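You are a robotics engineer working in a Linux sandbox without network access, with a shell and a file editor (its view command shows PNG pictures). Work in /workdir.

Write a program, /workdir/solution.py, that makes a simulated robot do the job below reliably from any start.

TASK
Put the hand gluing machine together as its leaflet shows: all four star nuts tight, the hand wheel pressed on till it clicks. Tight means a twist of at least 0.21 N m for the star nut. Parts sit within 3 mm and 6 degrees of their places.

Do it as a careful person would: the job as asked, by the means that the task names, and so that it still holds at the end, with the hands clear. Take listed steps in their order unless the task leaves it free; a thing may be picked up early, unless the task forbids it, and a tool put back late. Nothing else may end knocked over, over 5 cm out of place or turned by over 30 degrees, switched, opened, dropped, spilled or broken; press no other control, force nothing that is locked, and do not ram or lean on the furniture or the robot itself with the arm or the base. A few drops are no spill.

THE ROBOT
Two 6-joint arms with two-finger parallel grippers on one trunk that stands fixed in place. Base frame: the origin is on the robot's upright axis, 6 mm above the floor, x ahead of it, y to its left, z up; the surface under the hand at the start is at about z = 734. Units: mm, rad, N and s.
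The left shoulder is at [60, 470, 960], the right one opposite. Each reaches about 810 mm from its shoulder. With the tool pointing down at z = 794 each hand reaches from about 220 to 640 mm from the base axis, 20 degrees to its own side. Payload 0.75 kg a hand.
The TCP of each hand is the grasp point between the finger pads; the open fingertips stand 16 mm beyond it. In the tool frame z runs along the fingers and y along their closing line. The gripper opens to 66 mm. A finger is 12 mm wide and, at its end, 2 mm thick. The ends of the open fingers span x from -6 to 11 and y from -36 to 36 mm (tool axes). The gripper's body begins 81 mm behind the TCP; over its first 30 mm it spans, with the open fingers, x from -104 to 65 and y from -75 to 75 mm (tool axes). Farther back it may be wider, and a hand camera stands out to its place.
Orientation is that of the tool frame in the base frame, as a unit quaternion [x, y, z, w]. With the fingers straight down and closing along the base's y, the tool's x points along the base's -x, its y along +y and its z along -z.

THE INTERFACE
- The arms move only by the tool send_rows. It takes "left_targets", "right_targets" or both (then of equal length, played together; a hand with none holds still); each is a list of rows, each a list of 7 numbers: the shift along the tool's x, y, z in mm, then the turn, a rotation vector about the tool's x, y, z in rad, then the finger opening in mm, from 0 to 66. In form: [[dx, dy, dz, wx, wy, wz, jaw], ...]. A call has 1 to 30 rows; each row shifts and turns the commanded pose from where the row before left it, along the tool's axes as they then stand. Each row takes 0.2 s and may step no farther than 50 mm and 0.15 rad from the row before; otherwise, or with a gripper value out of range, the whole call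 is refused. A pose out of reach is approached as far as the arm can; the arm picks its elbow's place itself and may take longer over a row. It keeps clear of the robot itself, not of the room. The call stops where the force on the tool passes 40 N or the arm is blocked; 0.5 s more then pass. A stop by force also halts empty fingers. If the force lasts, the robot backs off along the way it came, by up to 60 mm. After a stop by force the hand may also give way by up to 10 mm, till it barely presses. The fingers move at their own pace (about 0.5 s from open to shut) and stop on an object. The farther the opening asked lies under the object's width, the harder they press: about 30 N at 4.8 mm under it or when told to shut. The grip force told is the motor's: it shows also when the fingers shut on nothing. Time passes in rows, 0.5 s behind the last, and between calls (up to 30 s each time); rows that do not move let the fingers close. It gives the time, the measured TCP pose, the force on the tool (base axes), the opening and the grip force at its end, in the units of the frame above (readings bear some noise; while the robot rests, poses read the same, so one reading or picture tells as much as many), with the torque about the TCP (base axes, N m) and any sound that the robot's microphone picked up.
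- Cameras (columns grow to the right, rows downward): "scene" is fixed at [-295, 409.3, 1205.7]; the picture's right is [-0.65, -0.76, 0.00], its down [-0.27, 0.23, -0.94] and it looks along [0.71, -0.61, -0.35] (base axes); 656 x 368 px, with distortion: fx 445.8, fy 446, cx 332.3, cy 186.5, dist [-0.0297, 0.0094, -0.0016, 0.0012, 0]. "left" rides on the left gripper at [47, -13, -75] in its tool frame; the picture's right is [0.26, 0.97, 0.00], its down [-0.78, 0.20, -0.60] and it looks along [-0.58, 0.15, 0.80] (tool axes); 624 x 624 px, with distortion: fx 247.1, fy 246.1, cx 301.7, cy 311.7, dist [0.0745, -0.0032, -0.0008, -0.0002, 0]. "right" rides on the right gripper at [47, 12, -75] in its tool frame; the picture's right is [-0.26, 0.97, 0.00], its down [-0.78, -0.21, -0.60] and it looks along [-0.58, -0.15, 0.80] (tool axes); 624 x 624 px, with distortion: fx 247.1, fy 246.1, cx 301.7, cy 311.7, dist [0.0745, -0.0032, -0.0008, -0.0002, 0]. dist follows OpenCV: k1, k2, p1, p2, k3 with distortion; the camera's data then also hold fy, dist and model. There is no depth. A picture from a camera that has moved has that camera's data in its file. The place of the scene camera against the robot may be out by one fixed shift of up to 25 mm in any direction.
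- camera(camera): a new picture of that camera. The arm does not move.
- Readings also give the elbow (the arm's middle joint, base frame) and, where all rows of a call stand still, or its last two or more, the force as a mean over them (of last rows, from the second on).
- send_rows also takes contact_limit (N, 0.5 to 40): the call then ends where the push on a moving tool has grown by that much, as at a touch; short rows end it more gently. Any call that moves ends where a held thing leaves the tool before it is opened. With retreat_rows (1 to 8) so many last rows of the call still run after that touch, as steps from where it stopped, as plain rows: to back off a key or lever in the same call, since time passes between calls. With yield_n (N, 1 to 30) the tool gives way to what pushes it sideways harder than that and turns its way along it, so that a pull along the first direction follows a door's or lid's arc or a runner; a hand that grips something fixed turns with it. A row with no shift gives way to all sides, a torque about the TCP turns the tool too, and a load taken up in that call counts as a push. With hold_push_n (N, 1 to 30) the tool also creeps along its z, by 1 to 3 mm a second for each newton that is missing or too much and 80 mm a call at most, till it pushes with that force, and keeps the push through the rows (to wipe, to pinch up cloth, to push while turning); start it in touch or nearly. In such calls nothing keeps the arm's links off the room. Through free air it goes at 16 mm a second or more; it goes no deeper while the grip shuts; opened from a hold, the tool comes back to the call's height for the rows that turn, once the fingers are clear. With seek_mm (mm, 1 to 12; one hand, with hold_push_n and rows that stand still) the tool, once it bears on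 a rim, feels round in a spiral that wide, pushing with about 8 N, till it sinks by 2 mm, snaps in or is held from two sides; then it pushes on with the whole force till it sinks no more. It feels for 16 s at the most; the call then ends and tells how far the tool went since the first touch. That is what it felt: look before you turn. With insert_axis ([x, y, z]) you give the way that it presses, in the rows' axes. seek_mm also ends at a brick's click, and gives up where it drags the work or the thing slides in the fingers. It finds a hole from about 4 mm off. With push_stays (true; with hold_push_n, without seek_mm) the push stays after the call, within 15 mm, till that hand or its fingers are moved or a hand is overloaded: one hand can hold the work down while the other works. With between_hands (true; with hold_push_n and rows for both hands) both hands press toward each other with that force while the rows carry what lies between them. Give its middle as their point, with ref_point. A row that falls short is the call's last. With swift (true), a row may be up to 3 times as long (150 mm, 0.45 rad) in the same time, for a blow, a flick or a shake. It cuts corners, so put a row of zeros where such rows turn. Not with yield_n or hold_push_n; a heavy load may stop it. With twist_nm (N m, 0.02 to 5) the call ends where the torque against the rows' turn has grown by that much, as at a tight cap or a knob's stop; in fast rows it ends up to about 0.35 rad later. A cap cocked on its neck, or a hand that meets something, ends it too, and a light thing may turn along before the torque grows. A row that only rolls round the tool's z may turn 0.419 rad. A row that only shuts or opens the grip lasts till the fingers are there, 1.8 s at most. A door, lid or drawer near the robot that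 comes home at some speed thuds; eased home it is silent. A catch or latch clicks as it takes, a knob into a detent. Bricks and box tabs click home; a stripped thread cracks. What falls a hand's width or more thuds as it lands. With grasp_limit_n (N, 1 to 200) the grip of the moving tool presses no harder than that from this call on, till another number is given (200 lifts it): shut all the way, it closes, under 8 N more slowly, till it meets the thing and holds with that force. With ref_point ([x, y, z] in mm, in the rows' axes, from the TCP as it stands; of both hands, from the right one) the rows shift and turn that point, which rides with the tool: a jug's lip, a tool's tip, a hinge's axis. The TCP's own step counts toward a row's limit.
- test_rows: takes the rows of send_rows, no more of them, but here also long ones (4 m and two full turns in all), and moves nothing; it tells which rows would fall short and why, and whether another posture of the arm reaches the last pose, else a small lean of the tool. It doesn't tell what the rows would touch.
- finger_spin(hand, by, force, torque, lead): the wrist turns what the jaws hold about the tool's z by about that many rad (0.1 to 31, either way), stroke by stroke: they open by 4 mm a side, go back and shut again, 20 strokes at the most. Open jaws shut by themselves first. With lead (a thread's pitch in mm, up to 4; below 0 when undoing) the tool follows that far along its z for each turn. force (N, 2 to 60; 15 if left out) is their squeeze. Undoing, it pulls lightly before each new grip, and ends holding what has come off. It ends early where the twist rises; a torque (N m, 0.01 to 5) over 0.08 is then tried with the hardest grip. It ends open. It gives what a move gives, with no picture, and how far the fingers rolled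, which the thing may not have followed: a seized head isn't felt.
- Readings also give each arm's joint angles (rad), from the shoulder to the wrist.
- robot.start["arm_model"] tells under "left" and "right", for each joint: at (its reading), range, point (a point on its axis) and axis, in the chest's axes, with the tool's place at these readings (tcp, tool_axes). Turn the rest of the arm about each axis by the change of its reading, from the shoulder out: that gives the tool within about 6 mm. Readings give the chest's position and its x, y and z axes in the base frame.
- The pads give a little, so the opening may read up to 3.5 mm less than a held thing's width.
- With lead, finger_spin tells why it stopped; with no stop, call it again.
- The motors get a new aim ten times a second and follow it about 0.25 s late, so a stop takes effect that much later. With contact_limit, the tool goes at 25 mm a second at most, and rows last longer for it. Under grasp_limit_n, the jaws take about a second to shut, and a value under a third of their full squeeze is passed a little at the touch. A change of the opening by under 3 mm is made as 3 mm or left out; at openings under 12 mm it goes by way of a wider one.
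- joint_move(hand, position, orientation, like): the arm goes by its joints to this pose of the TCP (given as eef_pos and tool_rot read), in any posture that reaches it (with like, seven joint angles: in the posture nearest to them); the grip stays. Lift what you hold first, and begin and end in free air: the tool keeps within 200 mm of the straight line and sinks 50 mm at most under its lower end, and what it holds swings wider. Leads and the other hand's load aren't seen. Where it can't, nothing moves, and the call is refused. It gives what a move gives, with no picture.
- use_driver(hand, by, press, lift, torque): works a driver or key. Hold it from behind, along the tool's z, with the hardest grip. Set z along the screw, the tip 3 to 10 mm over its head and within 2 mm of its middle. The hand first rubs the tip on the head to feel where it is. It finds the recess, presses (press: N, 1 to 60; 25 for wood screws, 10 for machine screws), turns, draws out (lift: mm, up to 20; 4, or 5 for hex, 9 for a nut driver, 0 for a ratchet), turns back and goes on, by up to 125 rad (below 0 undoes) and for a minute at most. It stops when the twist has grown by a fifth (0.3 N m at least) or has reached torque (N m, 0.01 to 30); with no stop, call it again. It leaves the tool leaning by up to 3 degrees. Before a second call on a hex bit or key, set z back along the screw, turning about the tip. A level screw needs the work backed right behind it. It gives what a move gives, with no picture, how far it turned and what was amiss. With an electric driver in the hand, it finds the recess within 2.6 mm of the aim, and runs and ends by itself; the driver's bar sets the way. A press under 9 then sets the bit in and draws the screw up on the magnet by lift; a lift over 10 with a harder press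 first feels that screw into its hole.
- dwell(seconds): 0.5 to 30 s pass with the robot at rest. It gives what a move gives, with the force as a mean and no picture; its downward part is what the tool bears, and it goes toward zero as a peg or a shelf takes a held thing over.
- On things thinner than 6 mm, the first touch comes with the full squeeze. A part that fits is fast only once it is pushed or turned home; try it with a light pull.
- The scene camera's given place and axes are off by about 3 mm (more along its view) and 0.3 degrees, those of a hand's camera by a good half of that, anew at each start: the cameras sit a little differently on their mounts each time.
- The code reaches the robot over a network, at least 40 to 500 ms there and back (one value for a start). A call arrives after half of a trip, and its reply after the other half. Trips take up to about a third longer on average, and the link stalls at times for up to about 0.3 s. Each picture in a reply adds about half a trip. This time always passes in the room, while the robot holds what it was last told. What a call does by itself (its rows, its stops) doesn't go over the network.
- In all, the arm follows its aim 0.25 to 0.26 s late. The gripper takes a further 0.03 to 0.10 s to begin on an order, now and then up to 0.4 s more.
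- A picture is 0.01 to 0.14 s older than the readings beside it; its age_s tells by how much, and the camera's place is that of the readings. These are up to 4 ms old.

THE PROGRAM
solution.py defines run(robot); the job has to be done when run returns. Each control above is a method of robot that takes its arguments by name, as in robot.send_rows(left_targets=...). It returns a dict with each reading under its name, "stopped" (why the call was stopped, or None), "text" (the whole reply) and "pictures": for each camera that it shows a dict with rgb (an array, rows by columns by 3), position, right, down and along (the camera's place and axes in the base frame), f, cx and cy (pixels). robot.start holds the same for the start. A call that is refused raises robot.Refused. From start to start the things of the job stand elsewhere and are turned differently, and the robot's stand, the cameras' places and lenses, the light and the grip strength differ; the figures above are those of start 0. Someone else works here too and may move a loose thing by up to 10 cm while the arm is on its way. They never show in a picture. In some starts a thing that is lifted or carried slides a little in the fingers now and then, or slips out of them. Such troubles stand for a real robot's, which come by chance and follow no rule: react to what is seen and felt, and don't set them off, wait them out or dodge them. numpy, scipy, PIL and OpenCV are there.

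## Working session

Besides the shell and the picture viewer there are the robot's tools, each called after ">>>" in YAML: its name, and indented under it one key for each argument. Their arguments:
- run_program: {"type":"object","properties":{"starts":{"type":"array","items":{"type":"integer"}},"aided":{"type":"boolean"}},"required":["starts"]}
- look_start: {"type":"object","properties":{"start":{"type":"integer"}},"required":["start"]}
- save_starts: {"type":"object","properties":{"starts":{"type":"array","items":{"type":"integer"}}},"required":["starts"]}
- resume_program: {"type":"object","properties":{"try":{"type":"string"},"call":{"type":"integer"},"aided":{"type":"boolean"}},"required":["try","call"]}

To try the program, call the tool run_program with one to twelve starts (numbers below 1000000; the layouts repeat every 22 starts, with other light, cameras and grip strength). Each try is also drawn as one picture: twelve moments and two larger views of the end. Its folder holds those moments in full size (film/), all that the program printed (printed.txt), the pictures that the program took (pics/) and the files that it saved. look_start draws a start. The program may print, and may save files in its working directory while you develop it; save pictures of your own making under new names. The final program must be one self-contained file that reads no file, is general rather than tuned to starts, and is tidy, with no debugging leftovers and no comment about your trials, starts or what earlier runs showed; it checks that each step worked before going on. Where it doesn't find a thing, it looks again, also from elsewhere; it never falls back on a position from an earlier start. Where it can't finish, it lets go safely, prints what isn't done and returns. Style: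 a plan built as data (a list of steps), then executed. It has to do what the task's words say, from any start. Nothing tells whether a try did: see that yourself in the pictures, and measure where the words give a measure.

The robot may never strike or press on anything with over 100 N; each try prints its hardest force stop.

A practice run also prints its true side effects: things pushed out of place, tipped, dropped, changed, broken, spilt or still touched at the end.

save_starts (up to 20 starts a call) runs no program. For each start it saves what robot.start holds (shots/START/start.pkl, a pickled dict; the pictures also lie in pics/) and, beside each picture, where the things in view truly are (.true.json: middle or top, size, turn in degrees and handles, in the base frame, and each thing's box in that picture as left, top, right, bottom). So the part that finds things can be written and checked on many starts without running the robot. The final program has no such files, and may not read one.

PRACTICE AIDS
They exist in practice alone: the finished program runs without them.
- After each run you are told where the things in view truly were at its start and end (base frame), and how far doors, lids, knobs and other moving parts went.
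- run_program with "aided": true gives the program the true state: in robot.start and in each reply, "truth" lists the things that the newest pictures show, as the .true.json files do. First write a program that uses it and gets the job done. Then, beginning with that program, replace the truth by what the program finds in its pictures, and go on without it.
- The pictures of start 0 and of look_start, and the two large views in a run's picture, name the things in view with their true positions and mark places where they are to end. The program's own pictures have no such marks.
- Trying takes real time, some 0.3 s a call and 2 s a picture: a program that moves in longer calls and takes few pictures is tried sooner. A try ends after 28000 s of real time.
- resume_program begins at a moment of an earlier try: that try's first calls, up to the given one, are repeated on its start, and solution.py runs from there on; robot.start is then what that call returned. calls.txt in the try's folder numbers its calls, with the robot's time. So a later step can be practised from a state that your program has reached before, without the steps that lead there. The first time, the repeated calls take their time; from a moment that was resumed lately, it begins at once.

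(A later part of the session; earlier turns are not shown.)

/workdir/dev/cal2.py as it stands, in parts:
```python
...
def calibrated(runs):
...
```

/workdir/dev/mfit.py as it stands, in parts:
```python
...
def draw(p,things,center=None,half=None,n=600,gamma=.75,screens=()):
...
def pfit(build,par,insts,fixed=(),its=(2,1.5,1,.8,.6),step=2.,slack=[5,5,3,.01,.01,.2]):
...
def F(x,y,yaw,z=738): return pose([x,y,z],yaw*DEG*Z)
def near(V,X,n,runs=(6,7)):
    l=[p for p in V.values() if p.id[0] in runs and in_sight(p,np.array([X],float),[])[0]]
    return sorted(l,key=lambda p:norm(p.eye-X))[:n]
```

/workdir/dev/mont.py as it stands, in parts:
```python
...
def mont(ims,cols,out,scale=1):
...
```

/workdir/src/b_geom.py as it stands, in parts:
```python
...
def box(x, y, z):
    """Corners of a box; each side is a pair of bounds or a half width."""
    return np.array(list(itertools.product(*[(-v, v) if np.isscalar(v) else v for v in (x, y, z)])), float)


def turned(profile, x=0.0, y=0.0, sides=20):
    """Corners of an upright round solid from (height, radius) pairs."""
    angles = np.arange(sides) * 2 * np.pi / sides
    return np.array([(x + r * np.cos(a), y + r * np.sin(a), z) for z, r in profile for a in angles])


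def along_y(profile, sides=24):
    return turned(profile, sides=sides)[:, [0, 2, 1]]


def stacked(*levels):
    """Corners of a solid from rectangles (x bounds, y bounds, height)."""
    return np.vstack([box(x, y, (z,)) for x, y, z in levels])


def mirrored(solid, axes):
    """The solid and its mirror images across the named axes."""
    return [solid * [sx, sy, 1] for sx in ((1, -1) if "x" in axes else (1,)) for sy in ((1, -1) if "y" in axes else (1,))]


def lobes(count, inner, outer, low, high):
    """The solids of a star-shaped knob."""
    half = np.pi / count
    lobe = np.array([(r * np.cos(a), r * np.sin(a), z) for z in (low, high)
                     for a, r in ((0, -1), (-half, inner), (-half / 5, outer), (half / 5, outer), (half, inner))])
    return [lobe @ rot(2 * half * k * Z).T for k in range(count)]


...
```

View /tmp/m.png

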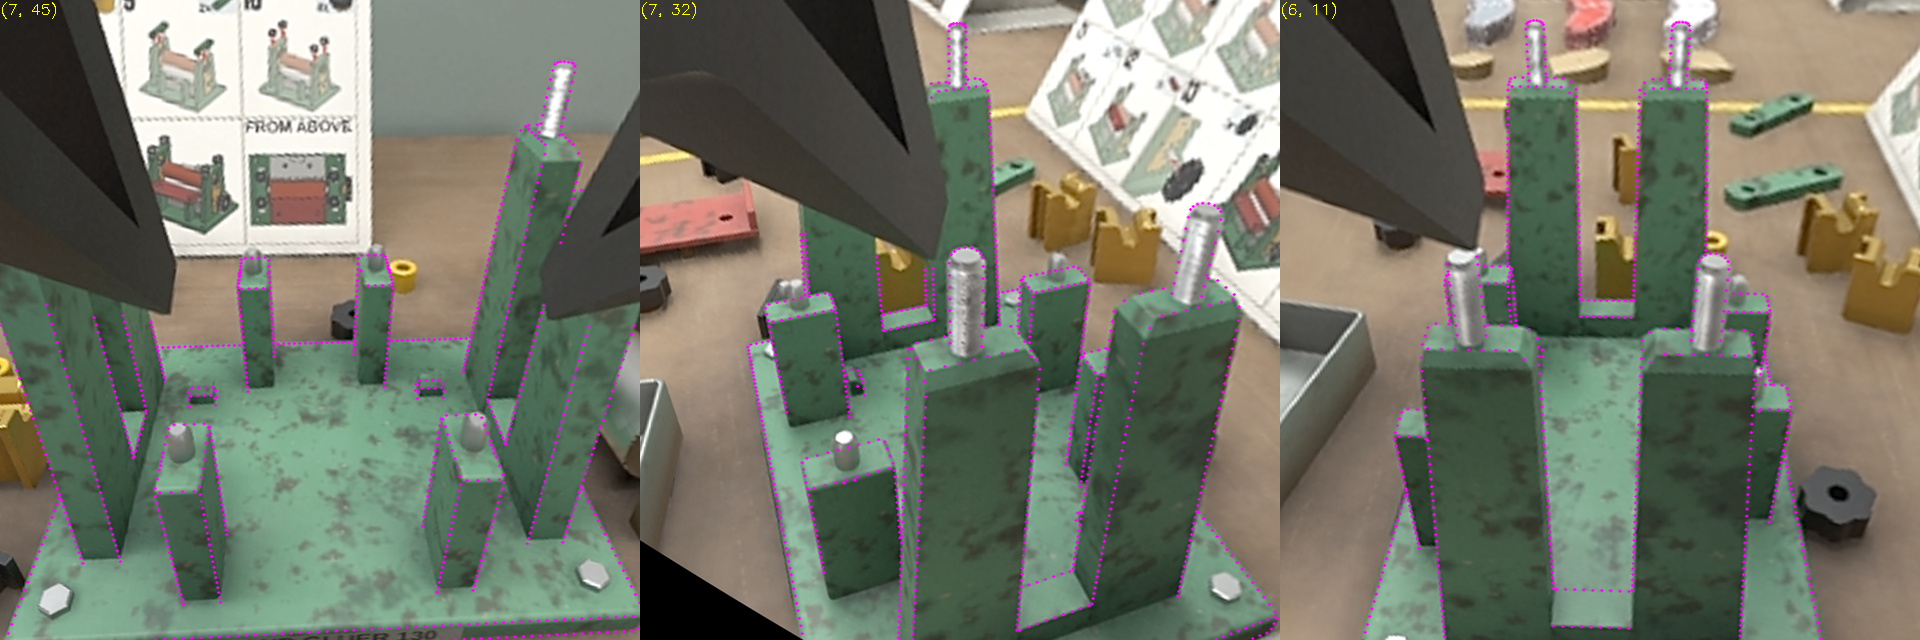

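```bash
cd /workdir/dev; cat > m2.py <<'E'
from mfit import *
from m1 import frame
V=calibrated([9]);Z0=740
par=dict(bx=79,by=109,bz=10.6,y0=77,y1=91,xi=13.5,xo=50,xt=40.6,zc=138,zt=142,cx=3.6,cy=2,sill=26,sx=29,sy=84,sr=3.8,sz=166.3,f0=-67.5,f1=-40.6,fy0=38.4,fy1=51.4,fz=72.2,fpx=-55,fpy=45,pr=3.6,pt=2.5,pz=10,r0=40.5,r1=67.5,ry0=21.6,ry1=34.4,rz=72.2,rpx=55,rpy=28,l0=31,l1=36.4,ly0=49.4,ly1=62.2,lz=18.4)
I=[[F(431.4,-251.5,1,Z0),near(V,[431,-251,800],40),[]]]
fr,par=pfit(frame,par,I,its=(2,1.5,1,.8,.6,.6),step=2);FR=[(fr,I[0][0])];ims=[]
def block(hx,hy,cx,cy,h,u0,u1,u2,zu,zm):
    return [box(cx,cy+.5,(0,zu))]+mirrored(box(hx,(cy,hy),(0,zu)),'y')+mirrored(stacked(((u2,hx),(cy,hy),zu-.01),((u1,hx),(cy,hy),zu+3),((u1,hx),(cy,hy),zm),((u0,hx),(cy,hy),h)),'xy')+mirrored(stacked(((u2,cx),cy+.5,zu-.01),((u1,cx),cy+.5,zu+3),((u1,cx),cy+.5,zm),((u0,cx),cy+.5,h)),'x'),[]
def pad(hx,hy,cx,cy,h,pr,pt,pz):
    return [box(cx,cy+.5,(0,h))]+mirrored(box(hx,(cy,hy),(0,h)),'y')+[turned([(h-1,pr),(pz-3,pr),(pz,pt)],sides=12)],[]
def spring(r,h,hole): return [turned([(0,r),(h,r)])],[(h*Z,Z,hole)]
def bar(hx,hy,h,cx,cy,d,hole):
    return [np.vstack([box(hx,hy-cy,(0,h)),box(hx-cx,hy,(0,h))])],[(h*Z+s*d*X,Z,hole) for s in(1,-1)]
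def nut(ri,ro,lo,h,hub,hole): return lobes(7,ri,ro,lo,h)+[turned([(0,hub),(lo+1,hub)])],[(h*Z,Z,hole)]
def plate(x0,x1,hy,t,fx,fy,h,d,hole): return [box((x0,x1),hy,(0,t))]+mirrored(box((x0,fx),(fy,hy),(t-.01,h)),'y'),[(t*Z+s*d*Y,Z,hole) for s in(1,-1)]
def comb(x0,x1,xt,hy,t,g0,g1,gy,h,d,hole,tw):
    return [box((xt,x1),hy,(0,t)),box((g0,g1),gy,(1,h))]+[np.vstack([box((x0,),(y-tw,y+tw),(0,t)),box((xt+.01,),(y-hy/16,y+hy/16),(0,t))]) for y in (np.arange(16)-7.5)*hy/8],[(t*Z+s*d*Y,Z,hole) for s in(1,-1)]
def trough(hx,hy,bx,by,h,w,fl):
    return [box(bx-.5,by-.5,(0,fl))]+mirrored(stacked(((bx-w,bx),by,0),((hx-w,hx),hy,h)),'x')+mirrored(stacked((bx,(by-w,by),0),(hx,(hy-w,hy),h)),'y'),[]
def rubber(r,l,cr,cl,cl2,sr,sl): return [along_y([(-l,r),(l,r)]),along_y([(-cl2,sr),(-cl,cr),(cl,cr),(cl2,sr)]),along_y([(-sl,sr),(sl,sr)])],[]
def steel(r,l,cr,cl,cl2,sr,sl,end,k0,k1,k2,kr): return rubber(r,l,cr,cl,cl2,sr,sl)[0][:2]+[along_y([(-end,sr-1),(-end+1.5,sr),(sl,sr)]),along_y([(-k0,sr),(-k1,kr),(-k2,kr)])],[]
def wheel(ri,ro,t,hub,hl,hole):
    return [s[:,[0,2,1]] for s in lobes(12,ri,ro,-t,t)]+[along_y([(0,hub),(hl,hub)])],[(-t*Y,-Y,hole)]
def go(b,par,places,z=0,n=14,show=2,runs=(6,7),**kw):
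    I=[[F(x,y,yaw,Z0+z),near(V,[x,y,Z0+z+10],n,runs),FR] for x,y,yaw in places]
    sh,par=pfit(b,par,I,**kw)
    for k in range(show): ims.append(draw(I[0][1][k],[(sh,I[0][0])],n=380,screens=FR,gamma=.6))
go(block,dict(hx=18,hy=11.5,cx=12.9,cy=7.6,h=41,u0=8,u1=5.5,u2=2.5,zu=29,zm=38),[(446,-4,-75+90),(440,-114,2),(577,-134,-22),(560,-82,9)],runs=(6,),show=1)
go(block,dict(hx=18,hy=11.5,cx=12.9,cy=7.6,h=41,u0=8,u1=5.5,u2=2.5,zu=29,zm=38),[(446,-9,-57+90)],runs=(7,),n=8)
go(pad,dict(hx=18,hy=11.5,cx=12.9,cy=7.6,h=18,pr=4,pt=2.7,pz=27),[(359,96,29),(376,-116,66)])
go(spring,dict(r=9,h=16,hole=5),[(582,-311,0),(488,-84,0)],show=1)
go(bar,dict(hx=43,hy=11,h=10,cx=4,cy=5,d=29,hole=4.7),[(550,125,44),(544,4,27)],show=1)
go(nut,dict(ri=12.7,ro=15,lo=6,h=18,hub=9,hole=4.2),[(299,-70,155),(527,-275,55)])
go(plate,dict(x0=-23,x1=34,hy=64,t=4,fx=22,fy=60,h=18,d=45,hole=4.4),[(306,-7.5,89)],12)
go(comb,dict(x0=-34,x1=23,xt=-24,hy=64,t=4,g0=9,g1=20,gy=16,h=18,d=28,hole=4.4,tw=1.3),[(510,-595,-96)],12)
go(trough,dict(hx=30,hy=70,bx=30,by=70,h=36,w=2,fl=2),[(275,-251,-10)])
go(rubber,dict(r=20,l=62,cr=8,cl=69,cl2=72,sr=5,sl=98),[(482,-465,94)],27,show=1)
go(steel,dict(r=20,l=62,cr=8,cl=69,cl2=72,sr=5,sl=98,end=124,k0=99,k1=102,k2=104,kr=7.5),[(477,-394,94)],27,show=1,runs=(6,))
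go(wheel,dict(ri=25,ro=28,t=7.5,hub=12,hl=15.5,hole=5.3),[(312,-446,21)],34,slack=[5,5,3,.05,.3,.2],show=3)
mont(ims,5,'/tmp/m.png')
E
time python3 m2.py
```

```text
frame score 0.65 bx=79.02 by=108.98 bz=10.55 y0=77.05 y1=90.85 xi=13.53 xo=50.13 xt=40.61 zc=138.11 zt=142.16 cx=3.72 cy=1.94 sill=25.84 sx=28.95 sy=84.00 sr=3.62 sz=166.28 f0=-67.45 f1=-40.61 fy0=38.38 fy1=51.38 fz=72.13 fpx=-53.95 fpy=44.94 pr=3.88 pt=2.54 pz=11.87 r0=40.46 r1=67.60 ry0=21.59 ry1=34.38 rz=72.16 rpx=53.82 rpy=27.94 l0=30.64 l1=36.74 ly0=50.18 ly1=61.95 lz=19.09
   at [ 431.37 -251.48  740.01] [ 0.05 -0.05  0.95]
block score 0.68 hx=17.69 hy=11.38 cx=12.88 cy=7.65 h=39.77 u0=7.87 u1=6.44 u2=3.49 zu=27.36 zm=37.19?
   at [446.1  -3.5 740.9] [-0.17 -0.55 14.78]
   at [ 439.42 -113.76  741.09] [-0.14 -0.49  1.76]
   at [ 577.07 -132.93  741.12] [ -0.24  -0.64 -22.48]
   at [559.78 -80.37 741.33] [-0.03 -0.72  8.93]
block score 0.35 hx=17.85 hy=11.29 cx=13.47 cy=7.39 h=40.45 u0=7.80 u1=5.48? u2=3.31? zu=28.16 zm=37.45?
   at [445.85  -8.57 740.14] [-0.48 -0.14 34.17]
pad score 0.66 hx=17.71 hy=11.36 cx=12.71 cy=7.62 h=17.06 pr=4.12 pt=2.59 pz=26.20
   at [359.05  95.95 740.33] [-0.12 -0.12 29.61]
   at [ 375.49 -117.25  740.96] [ 0.49  0.09 66.5 ]
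spring score 0.78 r=8.82 h=14.92 hole=4.48
   at [ 582.48 -310.1   740.84] [ 0.31 -1.97  1.13]
   at [487.77 -83.91 740.91] [-0.28 -0.52  1.09]
bar score 0.75 hx=42.92 hy=11.02 h=9.58 cx=4.17 cy=4.01 d=28.95 hole=4.60
   at [548.91 124.85 740.06] [-0.6  -0.17 44.37]
   at [542.49   4.07 740.5 ] [-0.42 -0.09 27.06]
nut score 0.71 ri=13.00 ro=14.86 lo=6.41? h=18.52? hub=8.37? hole=4.14
   at [297.91 -71.77 739.33] [ -0.31   0.57 154.76]
   at [ 526.73 -274.77  739.99] [ 0.1  -0.06 55.19]
plate score 0.62 x0=-23.06 x1=34.08 hy=63.83 t=4.19 fx=21.96 fy=59.42 h=17.68 d=45.02 hole=4.30
   at [305.09  -7.69 751.76] [-0.07  0.19 89.04]
comb score 0.72 x0=-33.93 x1=23.13 xt=-23.23 hy=64.02 t=3.02 g0=8.48 g1=19.63 gy=15.64 h=16.61 d=28.00 hole=4.29 tw=1.32
   at [ 509.66 -594.8   752.61] [  0.03  -0.25 -95.73]
trough score 0.56 hx=29.22 hy=69.27 bx=29.58 by=69.13 h=34.82 w=1.10 fl=2.00?
   at [ 274.21 -251.75  739.8 ] [  0.65  -0.81 -10.21]
rubber score 0.67 r=19.95 l=63.74 cr=8.03 cl=69.28 cl2=71.95? sr=4.92 sl=97.85
   at [ 482.3  -465.46  766.84] [-3.02  2.4  93.87]
steel score 0.65 r=20.00 l=63.65 cr=7.72 cl=68.90? cl2=72.09? sr=4.69 sl=97.67 end=123.68 k0=99.67? k1=101.30 k2=102.75 kr=7.98
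   at [ 477.39 -393.58  767.06] [-1.2   0.89 93.8 ]
wheel score 0.63 ri=23.82 ro=27.72 t=7.02 hub=11.97 hl=14.96 hole=5.41
   at [ 312.47 -446.43  773.49] [ 0.8  -3.94 21.81]
real	0m18.078s
user	0m26.069s
sys	0m0.344s
```

View /tmp/m.png

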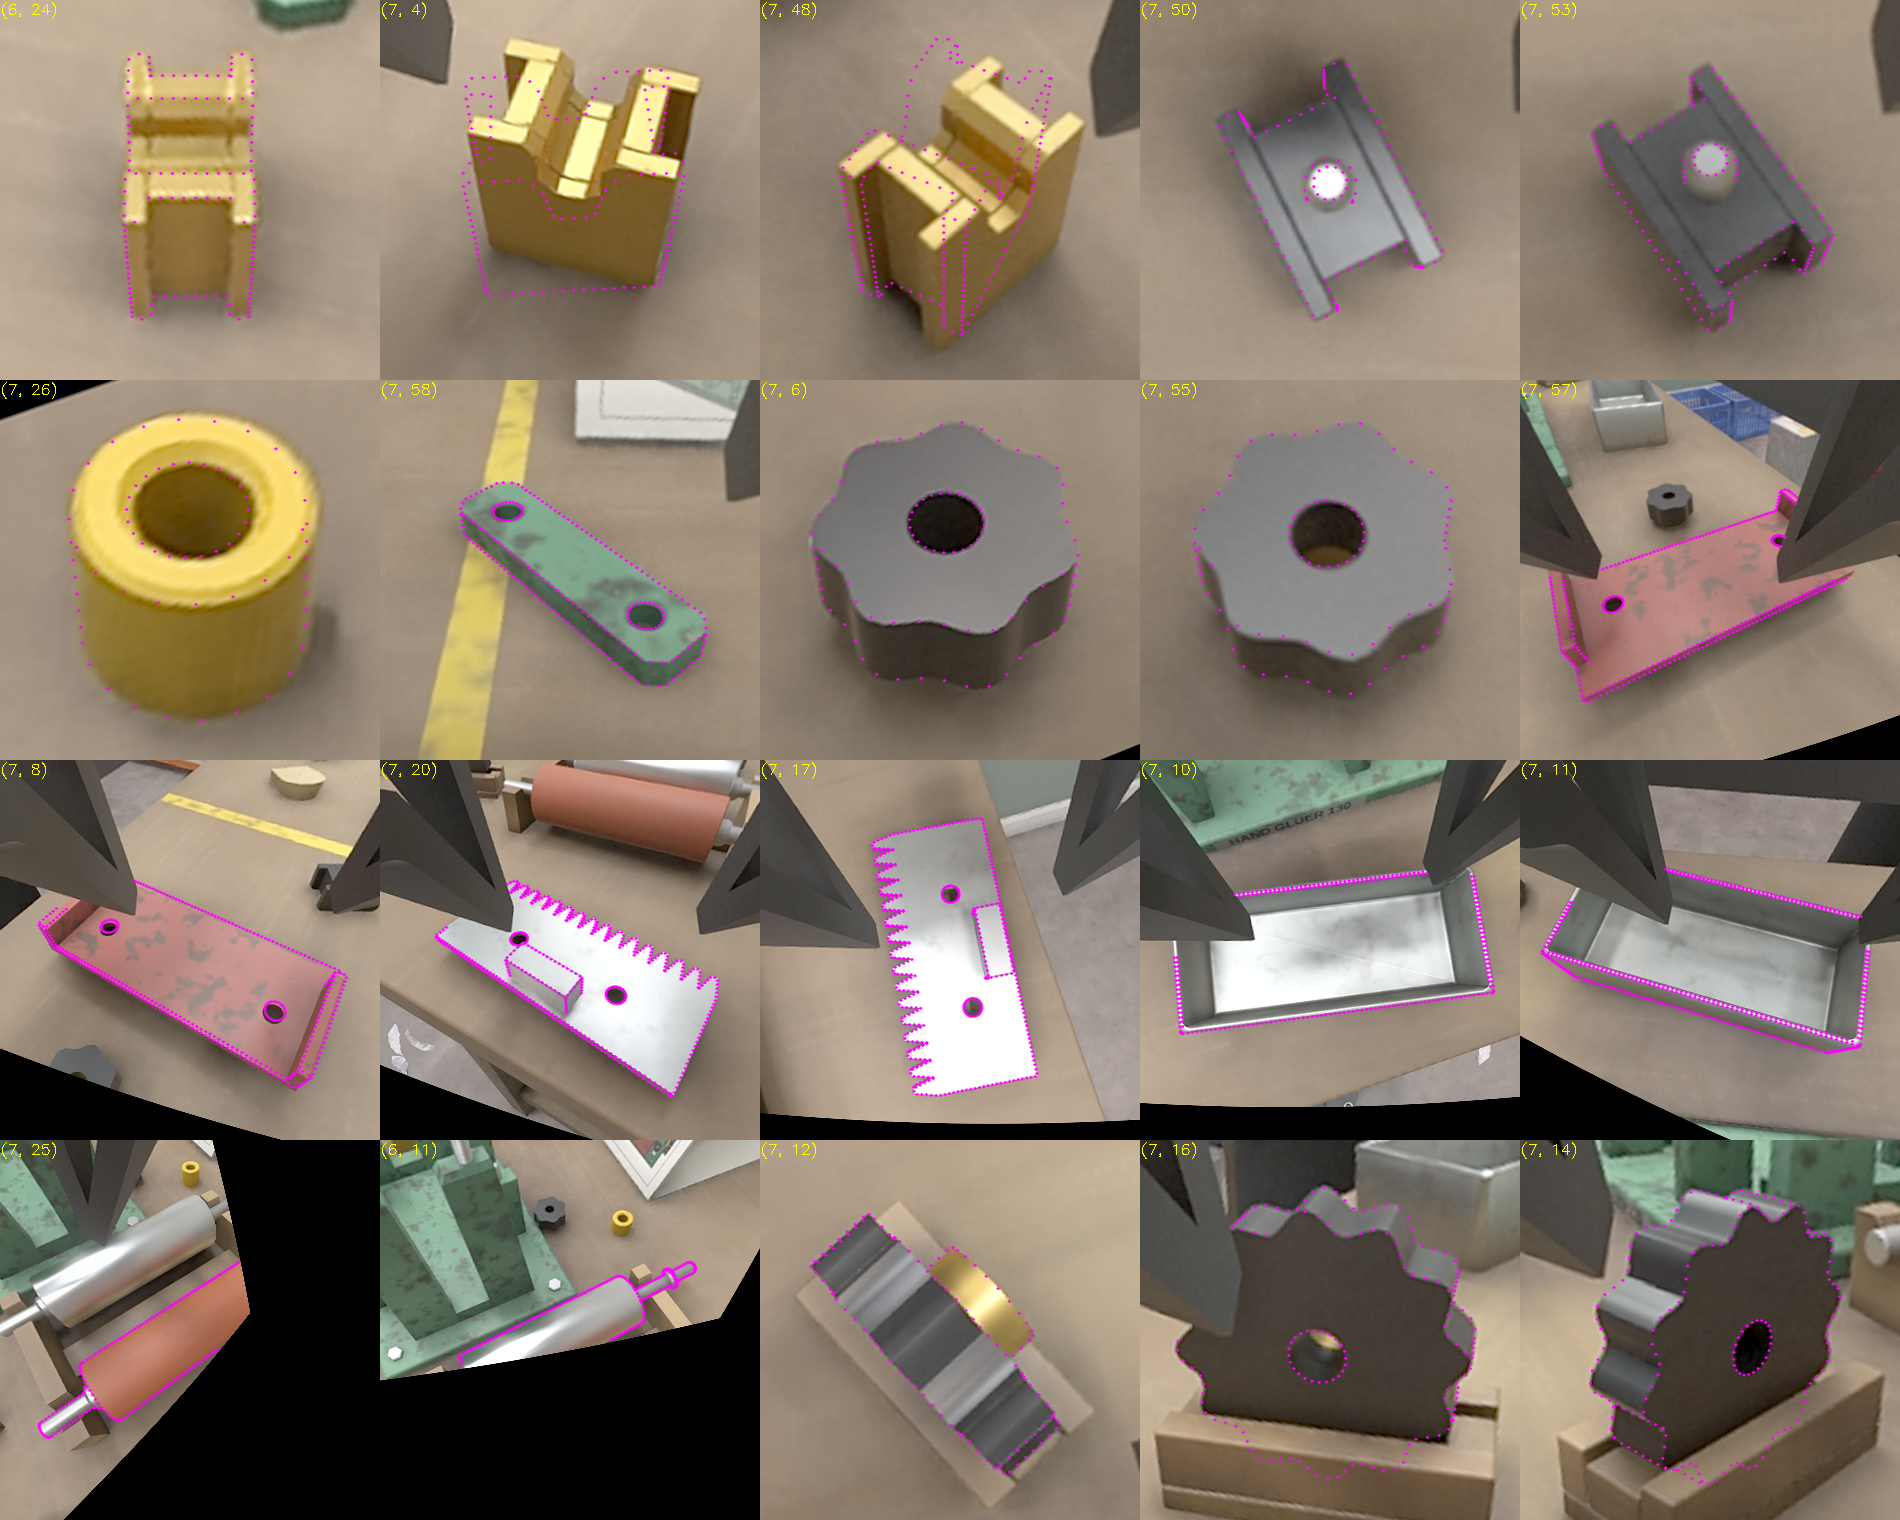

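```bash
cd /workdir; ls; ls src dev runs; cat src/a_base.py
```

```text
dev
pics
runs
shots
solution.py
src
start0
dev:
__pycache__
cal2.pkl
cal2.py
cam.py
frame2.pkl
kfit.py
leaflet.png
lib0.py
m1.py
m2.py
mfit.py
mont.py
ortho.py
poses2_0.pkl
poses2_1.pkl
poses2_2.pkl
poses2_4.pkl
poses2_7.pkl
s2.pkl
sfm.py
sheet.py
tcal.py
tcal2.py
truths.py

runs:
003_start1
004_start0
005_start0
006_start2
007_start2
008_start2
009_start2

src:
a_base.py
b_geom.py
"""Puts the hand gluing machine together, step by step as its leaflet shows.

The arms first calibrate themselves on their own pictures.  Every thing is then found and
measured by fitting a model of it to the pictures, and the steps of PLAN are carried out,
each one checked before the next begins.  Units: mm, rad, N, s.
"""
import functools
import itertools
from dataclasses import dataclass

import cv2
import numpy as np
from scipy.optimize import least_squares
from scipy.spatial import ConvexHull
from scipy.spatial.transform import Rotation

X, Y, Z = np.eye(3)
DEG = np.pi / 180
OPEN = 66.0


class Trouble(Exception):
    """Something did not go as planned; the step may be tried again."""


# ---------------------------------------------------------------- poses

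def rot(vector):
    return Rotation.from_rotvec(np.array(vector, float)).as_matrix()


def rotvec(matrix):
    return Rotation.from_matrix(matrix[..., :3, :3].copy()).as_rotvec()


def pose(place=(0, 0, 0), turn=(0, 0, 0)):
    """A 4 x 4 pose from a place and a rotation vector or matrix."""
    turn = np.asarray(turn, float)
    result = np.eye(4)
    result[:3, :3] = turn if turn.ndim == 2 else rot(turn)
    result[:3, 3] = place
    return result


def inv(a):
    return np.linalg.inv(a)


def apply(a, points):
    return np.asarray(points) @ a[:3, :3].T + a[:3, 3]


def norm(v):
    return np.linalg.norm(v, axis=-1)


def unit(v):
    return v / np.maximum(norm(v), 1e-9)[..., None]


def shifted(a, by):
    return pose(by) @ a


def heading(v):
    return np.arctan2(v[..., 1], v[..., 0])


def wrap(angle):
    return (angle + np.pi) % (2 * np.pi) - np.pi


def between(a, b, share):
    """The pose that share of the way from a to b."""
    return pose(a[:3, 3] + share * (b[:3, 3] - a[:3, 3]), a[:3, :3] @ rot(share * rotvec(inv(a) @ b)))


def gap(a, b):
    """Distance and angle between two poses."""
    return norm(a[:3, 3] - b[:3, 3]), norm(rotvec(inv(a) @ b))


def pointing_down(yaw, pitch=0.0, roll=0.0):
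    """Tool axes: fingers down, turned by yaw, then swung forward by pitch and sideways by roll."""
    return rot(yaw * Z) @ rot(-pitch * Y) @ rot(roll * X) @ np.diag([-1.0, 1, -1])


# ---------------------------------------------------------------- kinematics

class Chain:
    """One arm's joints and camera.  Angles are true ones: the readings plus `offset`."""

    JOINTS = [0, 1, 3, 4, 5, 6]

    def __init__(self, start, name):
        model = start["arm_model"][name]
        points = np.array(model["point"])
        self.name = name
        self.sign = np.sign(model["axis"][0][2])
        self.shoulder = points[1] + start["chest position"]
        self.upper, self.fore = norm(points[3] - points[1]), norm(points[5] - points[3])
        self.hand = norm(model["tcp"] - points[5])
        self.crank = np.arccos(unit(points[3] - points[1]) @ unit(points[5] - points[3]))
        self.crank = model["at"][3] - self.crank
        self.range = np.array(model["range"])[self.JOINTS]
        self.mount = inv(self.read_pose(start)) @ read_camera(start["pictures"][name])
        self.errors = np.zeros(12)

    @property
    def offset(self):
        return self.errors[:6]

    def read_pose(self, reply):
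        return pose(reply[self.name + "_eef_pos"], Rotation.from_quat(reply[self.name + "_tool_rot"]).as_matrix())

    def camera(self):
        """The camera's calibrated pose in the tool frame."""
        return shifted(self.mount, self.errors[6:9]) @ pose(turn=self.errors[9:])

    def links(self, q):
        """Elbow, wrist and tool pose for joint angles q (one set or many)."""
        q = np.asarray(q)[..., None]
        swing = rot(self.sign * q[..., 0, :] * Z)
        elbow = self.shoulder + self.upper * (swing @ rot((q[..., 1, :] + self.crank) * Y))[..., 2]
        axes = swing @ rot((q[..., 1, :] + q[..., 2, :]) * Y)
        wrist = elbow + self.fore * axes[..., 2]
        axes = axes @ rot(self.sign * q[..., 3, :] * Z) @ rot(q[..., 4, :] * Y) @ rot(self.sign * q[..., 5, :] * Z)
        tool = np.zeros(axes.shape[:-2] + (4, 4))
        tool[..., :3, :3], tool[..., :3, 3], tool[..., 3, 3] = axes, wrist + self.hand * axes[..., 2], 1
        return elbow, wrist, tool

    def forward(self, q):
        return self.links(q)[2]

    def inverse(self, tool):
        """Joint angles for tool poses (one or many), and the room left to the nearest limit (rad)."""
        reach = tool[..., :3, 3] - self.hand * tool[..., :3, 2] - self.shoulder
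        cosine = (norm(reach) ** 2 - self.upper ** 2 - self.fore ** 2) / (2 * self.upper * self.fore)
        bend = np.arccos(np.clip(cosine, -1, 1))
        lean = np.arctan2(norm(reach[..., :2]), reach[..., 2])
        lean = lean - np.arctan2(self.fore * np.sin(bend), self.upper + self.fore * np.cos(bend))
        swing = heading(reach)
        arm = rot(swing[..., None] * Z) @ rot((lean + bend)[..., None] * Y)
        w = np.swapaxes(arm, -1, -2) @ tool[..., :3, :3]
        q = np.stack([self.sign * swing, lean - self.crank, bend + self.crank,
                      self.sign * np.arctan2(w[..., 1, 2], w[..., 0, 2]), np.arccos(np.clip(w[..., 2, 2], -1, 1)),
                      self.sign * np.arctan2(w[..., 2, 1], -w[..., 2, 0])], -1)
        read = q - self.offset
        room = np.minimum(read - self.range[:, 0], self.range[:, 1] - read).min(-1) - 0.08
        return q, np.min([room, bend - 0.36, q[..., 4] - 0.3, 1.75 - abs(q[..., 3]), 1.9 - abs(swing)], axis=0)


# ---------------------------------------------------------------- pictures

def read_camera(data):
    axes = np.column_stack([data["right"], data["down"], data["along"]])
    return pose(data["position"], Rotation.from_matrix(axes).as_matrix())


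class Picture:
    """A hand camera's picture, with the posture and the opening at which it was taken."""

    def __init__(self, data, chain, angles, opening):
        self.rgb = np.ascontiguousarray(data["rgb"])
        self.focal, self.middle = np.array([data["f"], data["fy"]]), np.array([data["cx"], data["cy"]])
        self.dist = np.array(data["dist"], float)
        self.chain, self.angles, self.opening = chain, angles, opening
        self.place()

    def place(self):
        self.tool = self.chain.forward(self.angles + self.chain.offset)
        self.pose = self.tool @ self.chain.camera()
        self.eye = self.pose[:3, 3]

    def project(self, points):
        """Pixels of points; those far out of view come out at (-99, -99)."""
        local = (points - self.eye) @ self.pose[:3, :3]
        depth = np.maximum(local[..., 2], 1e-3)
        x, y = local[..., 0] / depth, local[..., 1] / depth
        k1, k2, p1, p2 = self.dist[:4]
        r = x * x + y * y
        gain = 1 + r * (k1 + r * k2)
        pixels = np.stack([x * gain + 2 * p1 * x * y + p2 * (r + 2 * x * x),
                           y * gain + 2 * p2 * x * y + p1 * (r + 2 * y * y)], -1) * self.focal + self.middle
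        return np.where((r < 4)[..., None], pixels, -99)

    def inside(self, pixels, border=3):
        return ((pixels > border) & (pixels < np.array(self.rgb.shape[1::-1]) - 1 - border)).all(-1)

    def gradients(self):
        """Colour gradients along columns and rows, with dark tones stretched."""
        tones = cv2.GaussianBlur(20 * np.sqrt(self.rgb.astype(np.float32) + 10), (0, 0), 0.6)
        return [cv2.Scharr(tones, -1, dx, 1 - dx) / 32 for dx in (1, 0)]

    def rays(self, pixels):
        """Unit directions of pixels in the camera's own axes."""
        matrix = np.array([[self.focal[0], 0, self.middle[0]], [0, self.focal[1], self.middle[1]], [0, 0, 1]])
        flat = cv2.undistortPointsIter(np.array(pixels, float).reshape(-1, 1, 2), matrix, self.dist,
                                       None, None, (cv2.TERM_CRITERIA_COUNT, 30, 0))[:, 0]
        return unit(np.column_stack([flat, np.ones(len(flat))]))


def sample(image, pixels):
    """The image's values at a two-dimensional array of pixels."""
    return cv2.remap(image, pixels.astype(np.float32), None, cv2.INTER_LINEAR)
```

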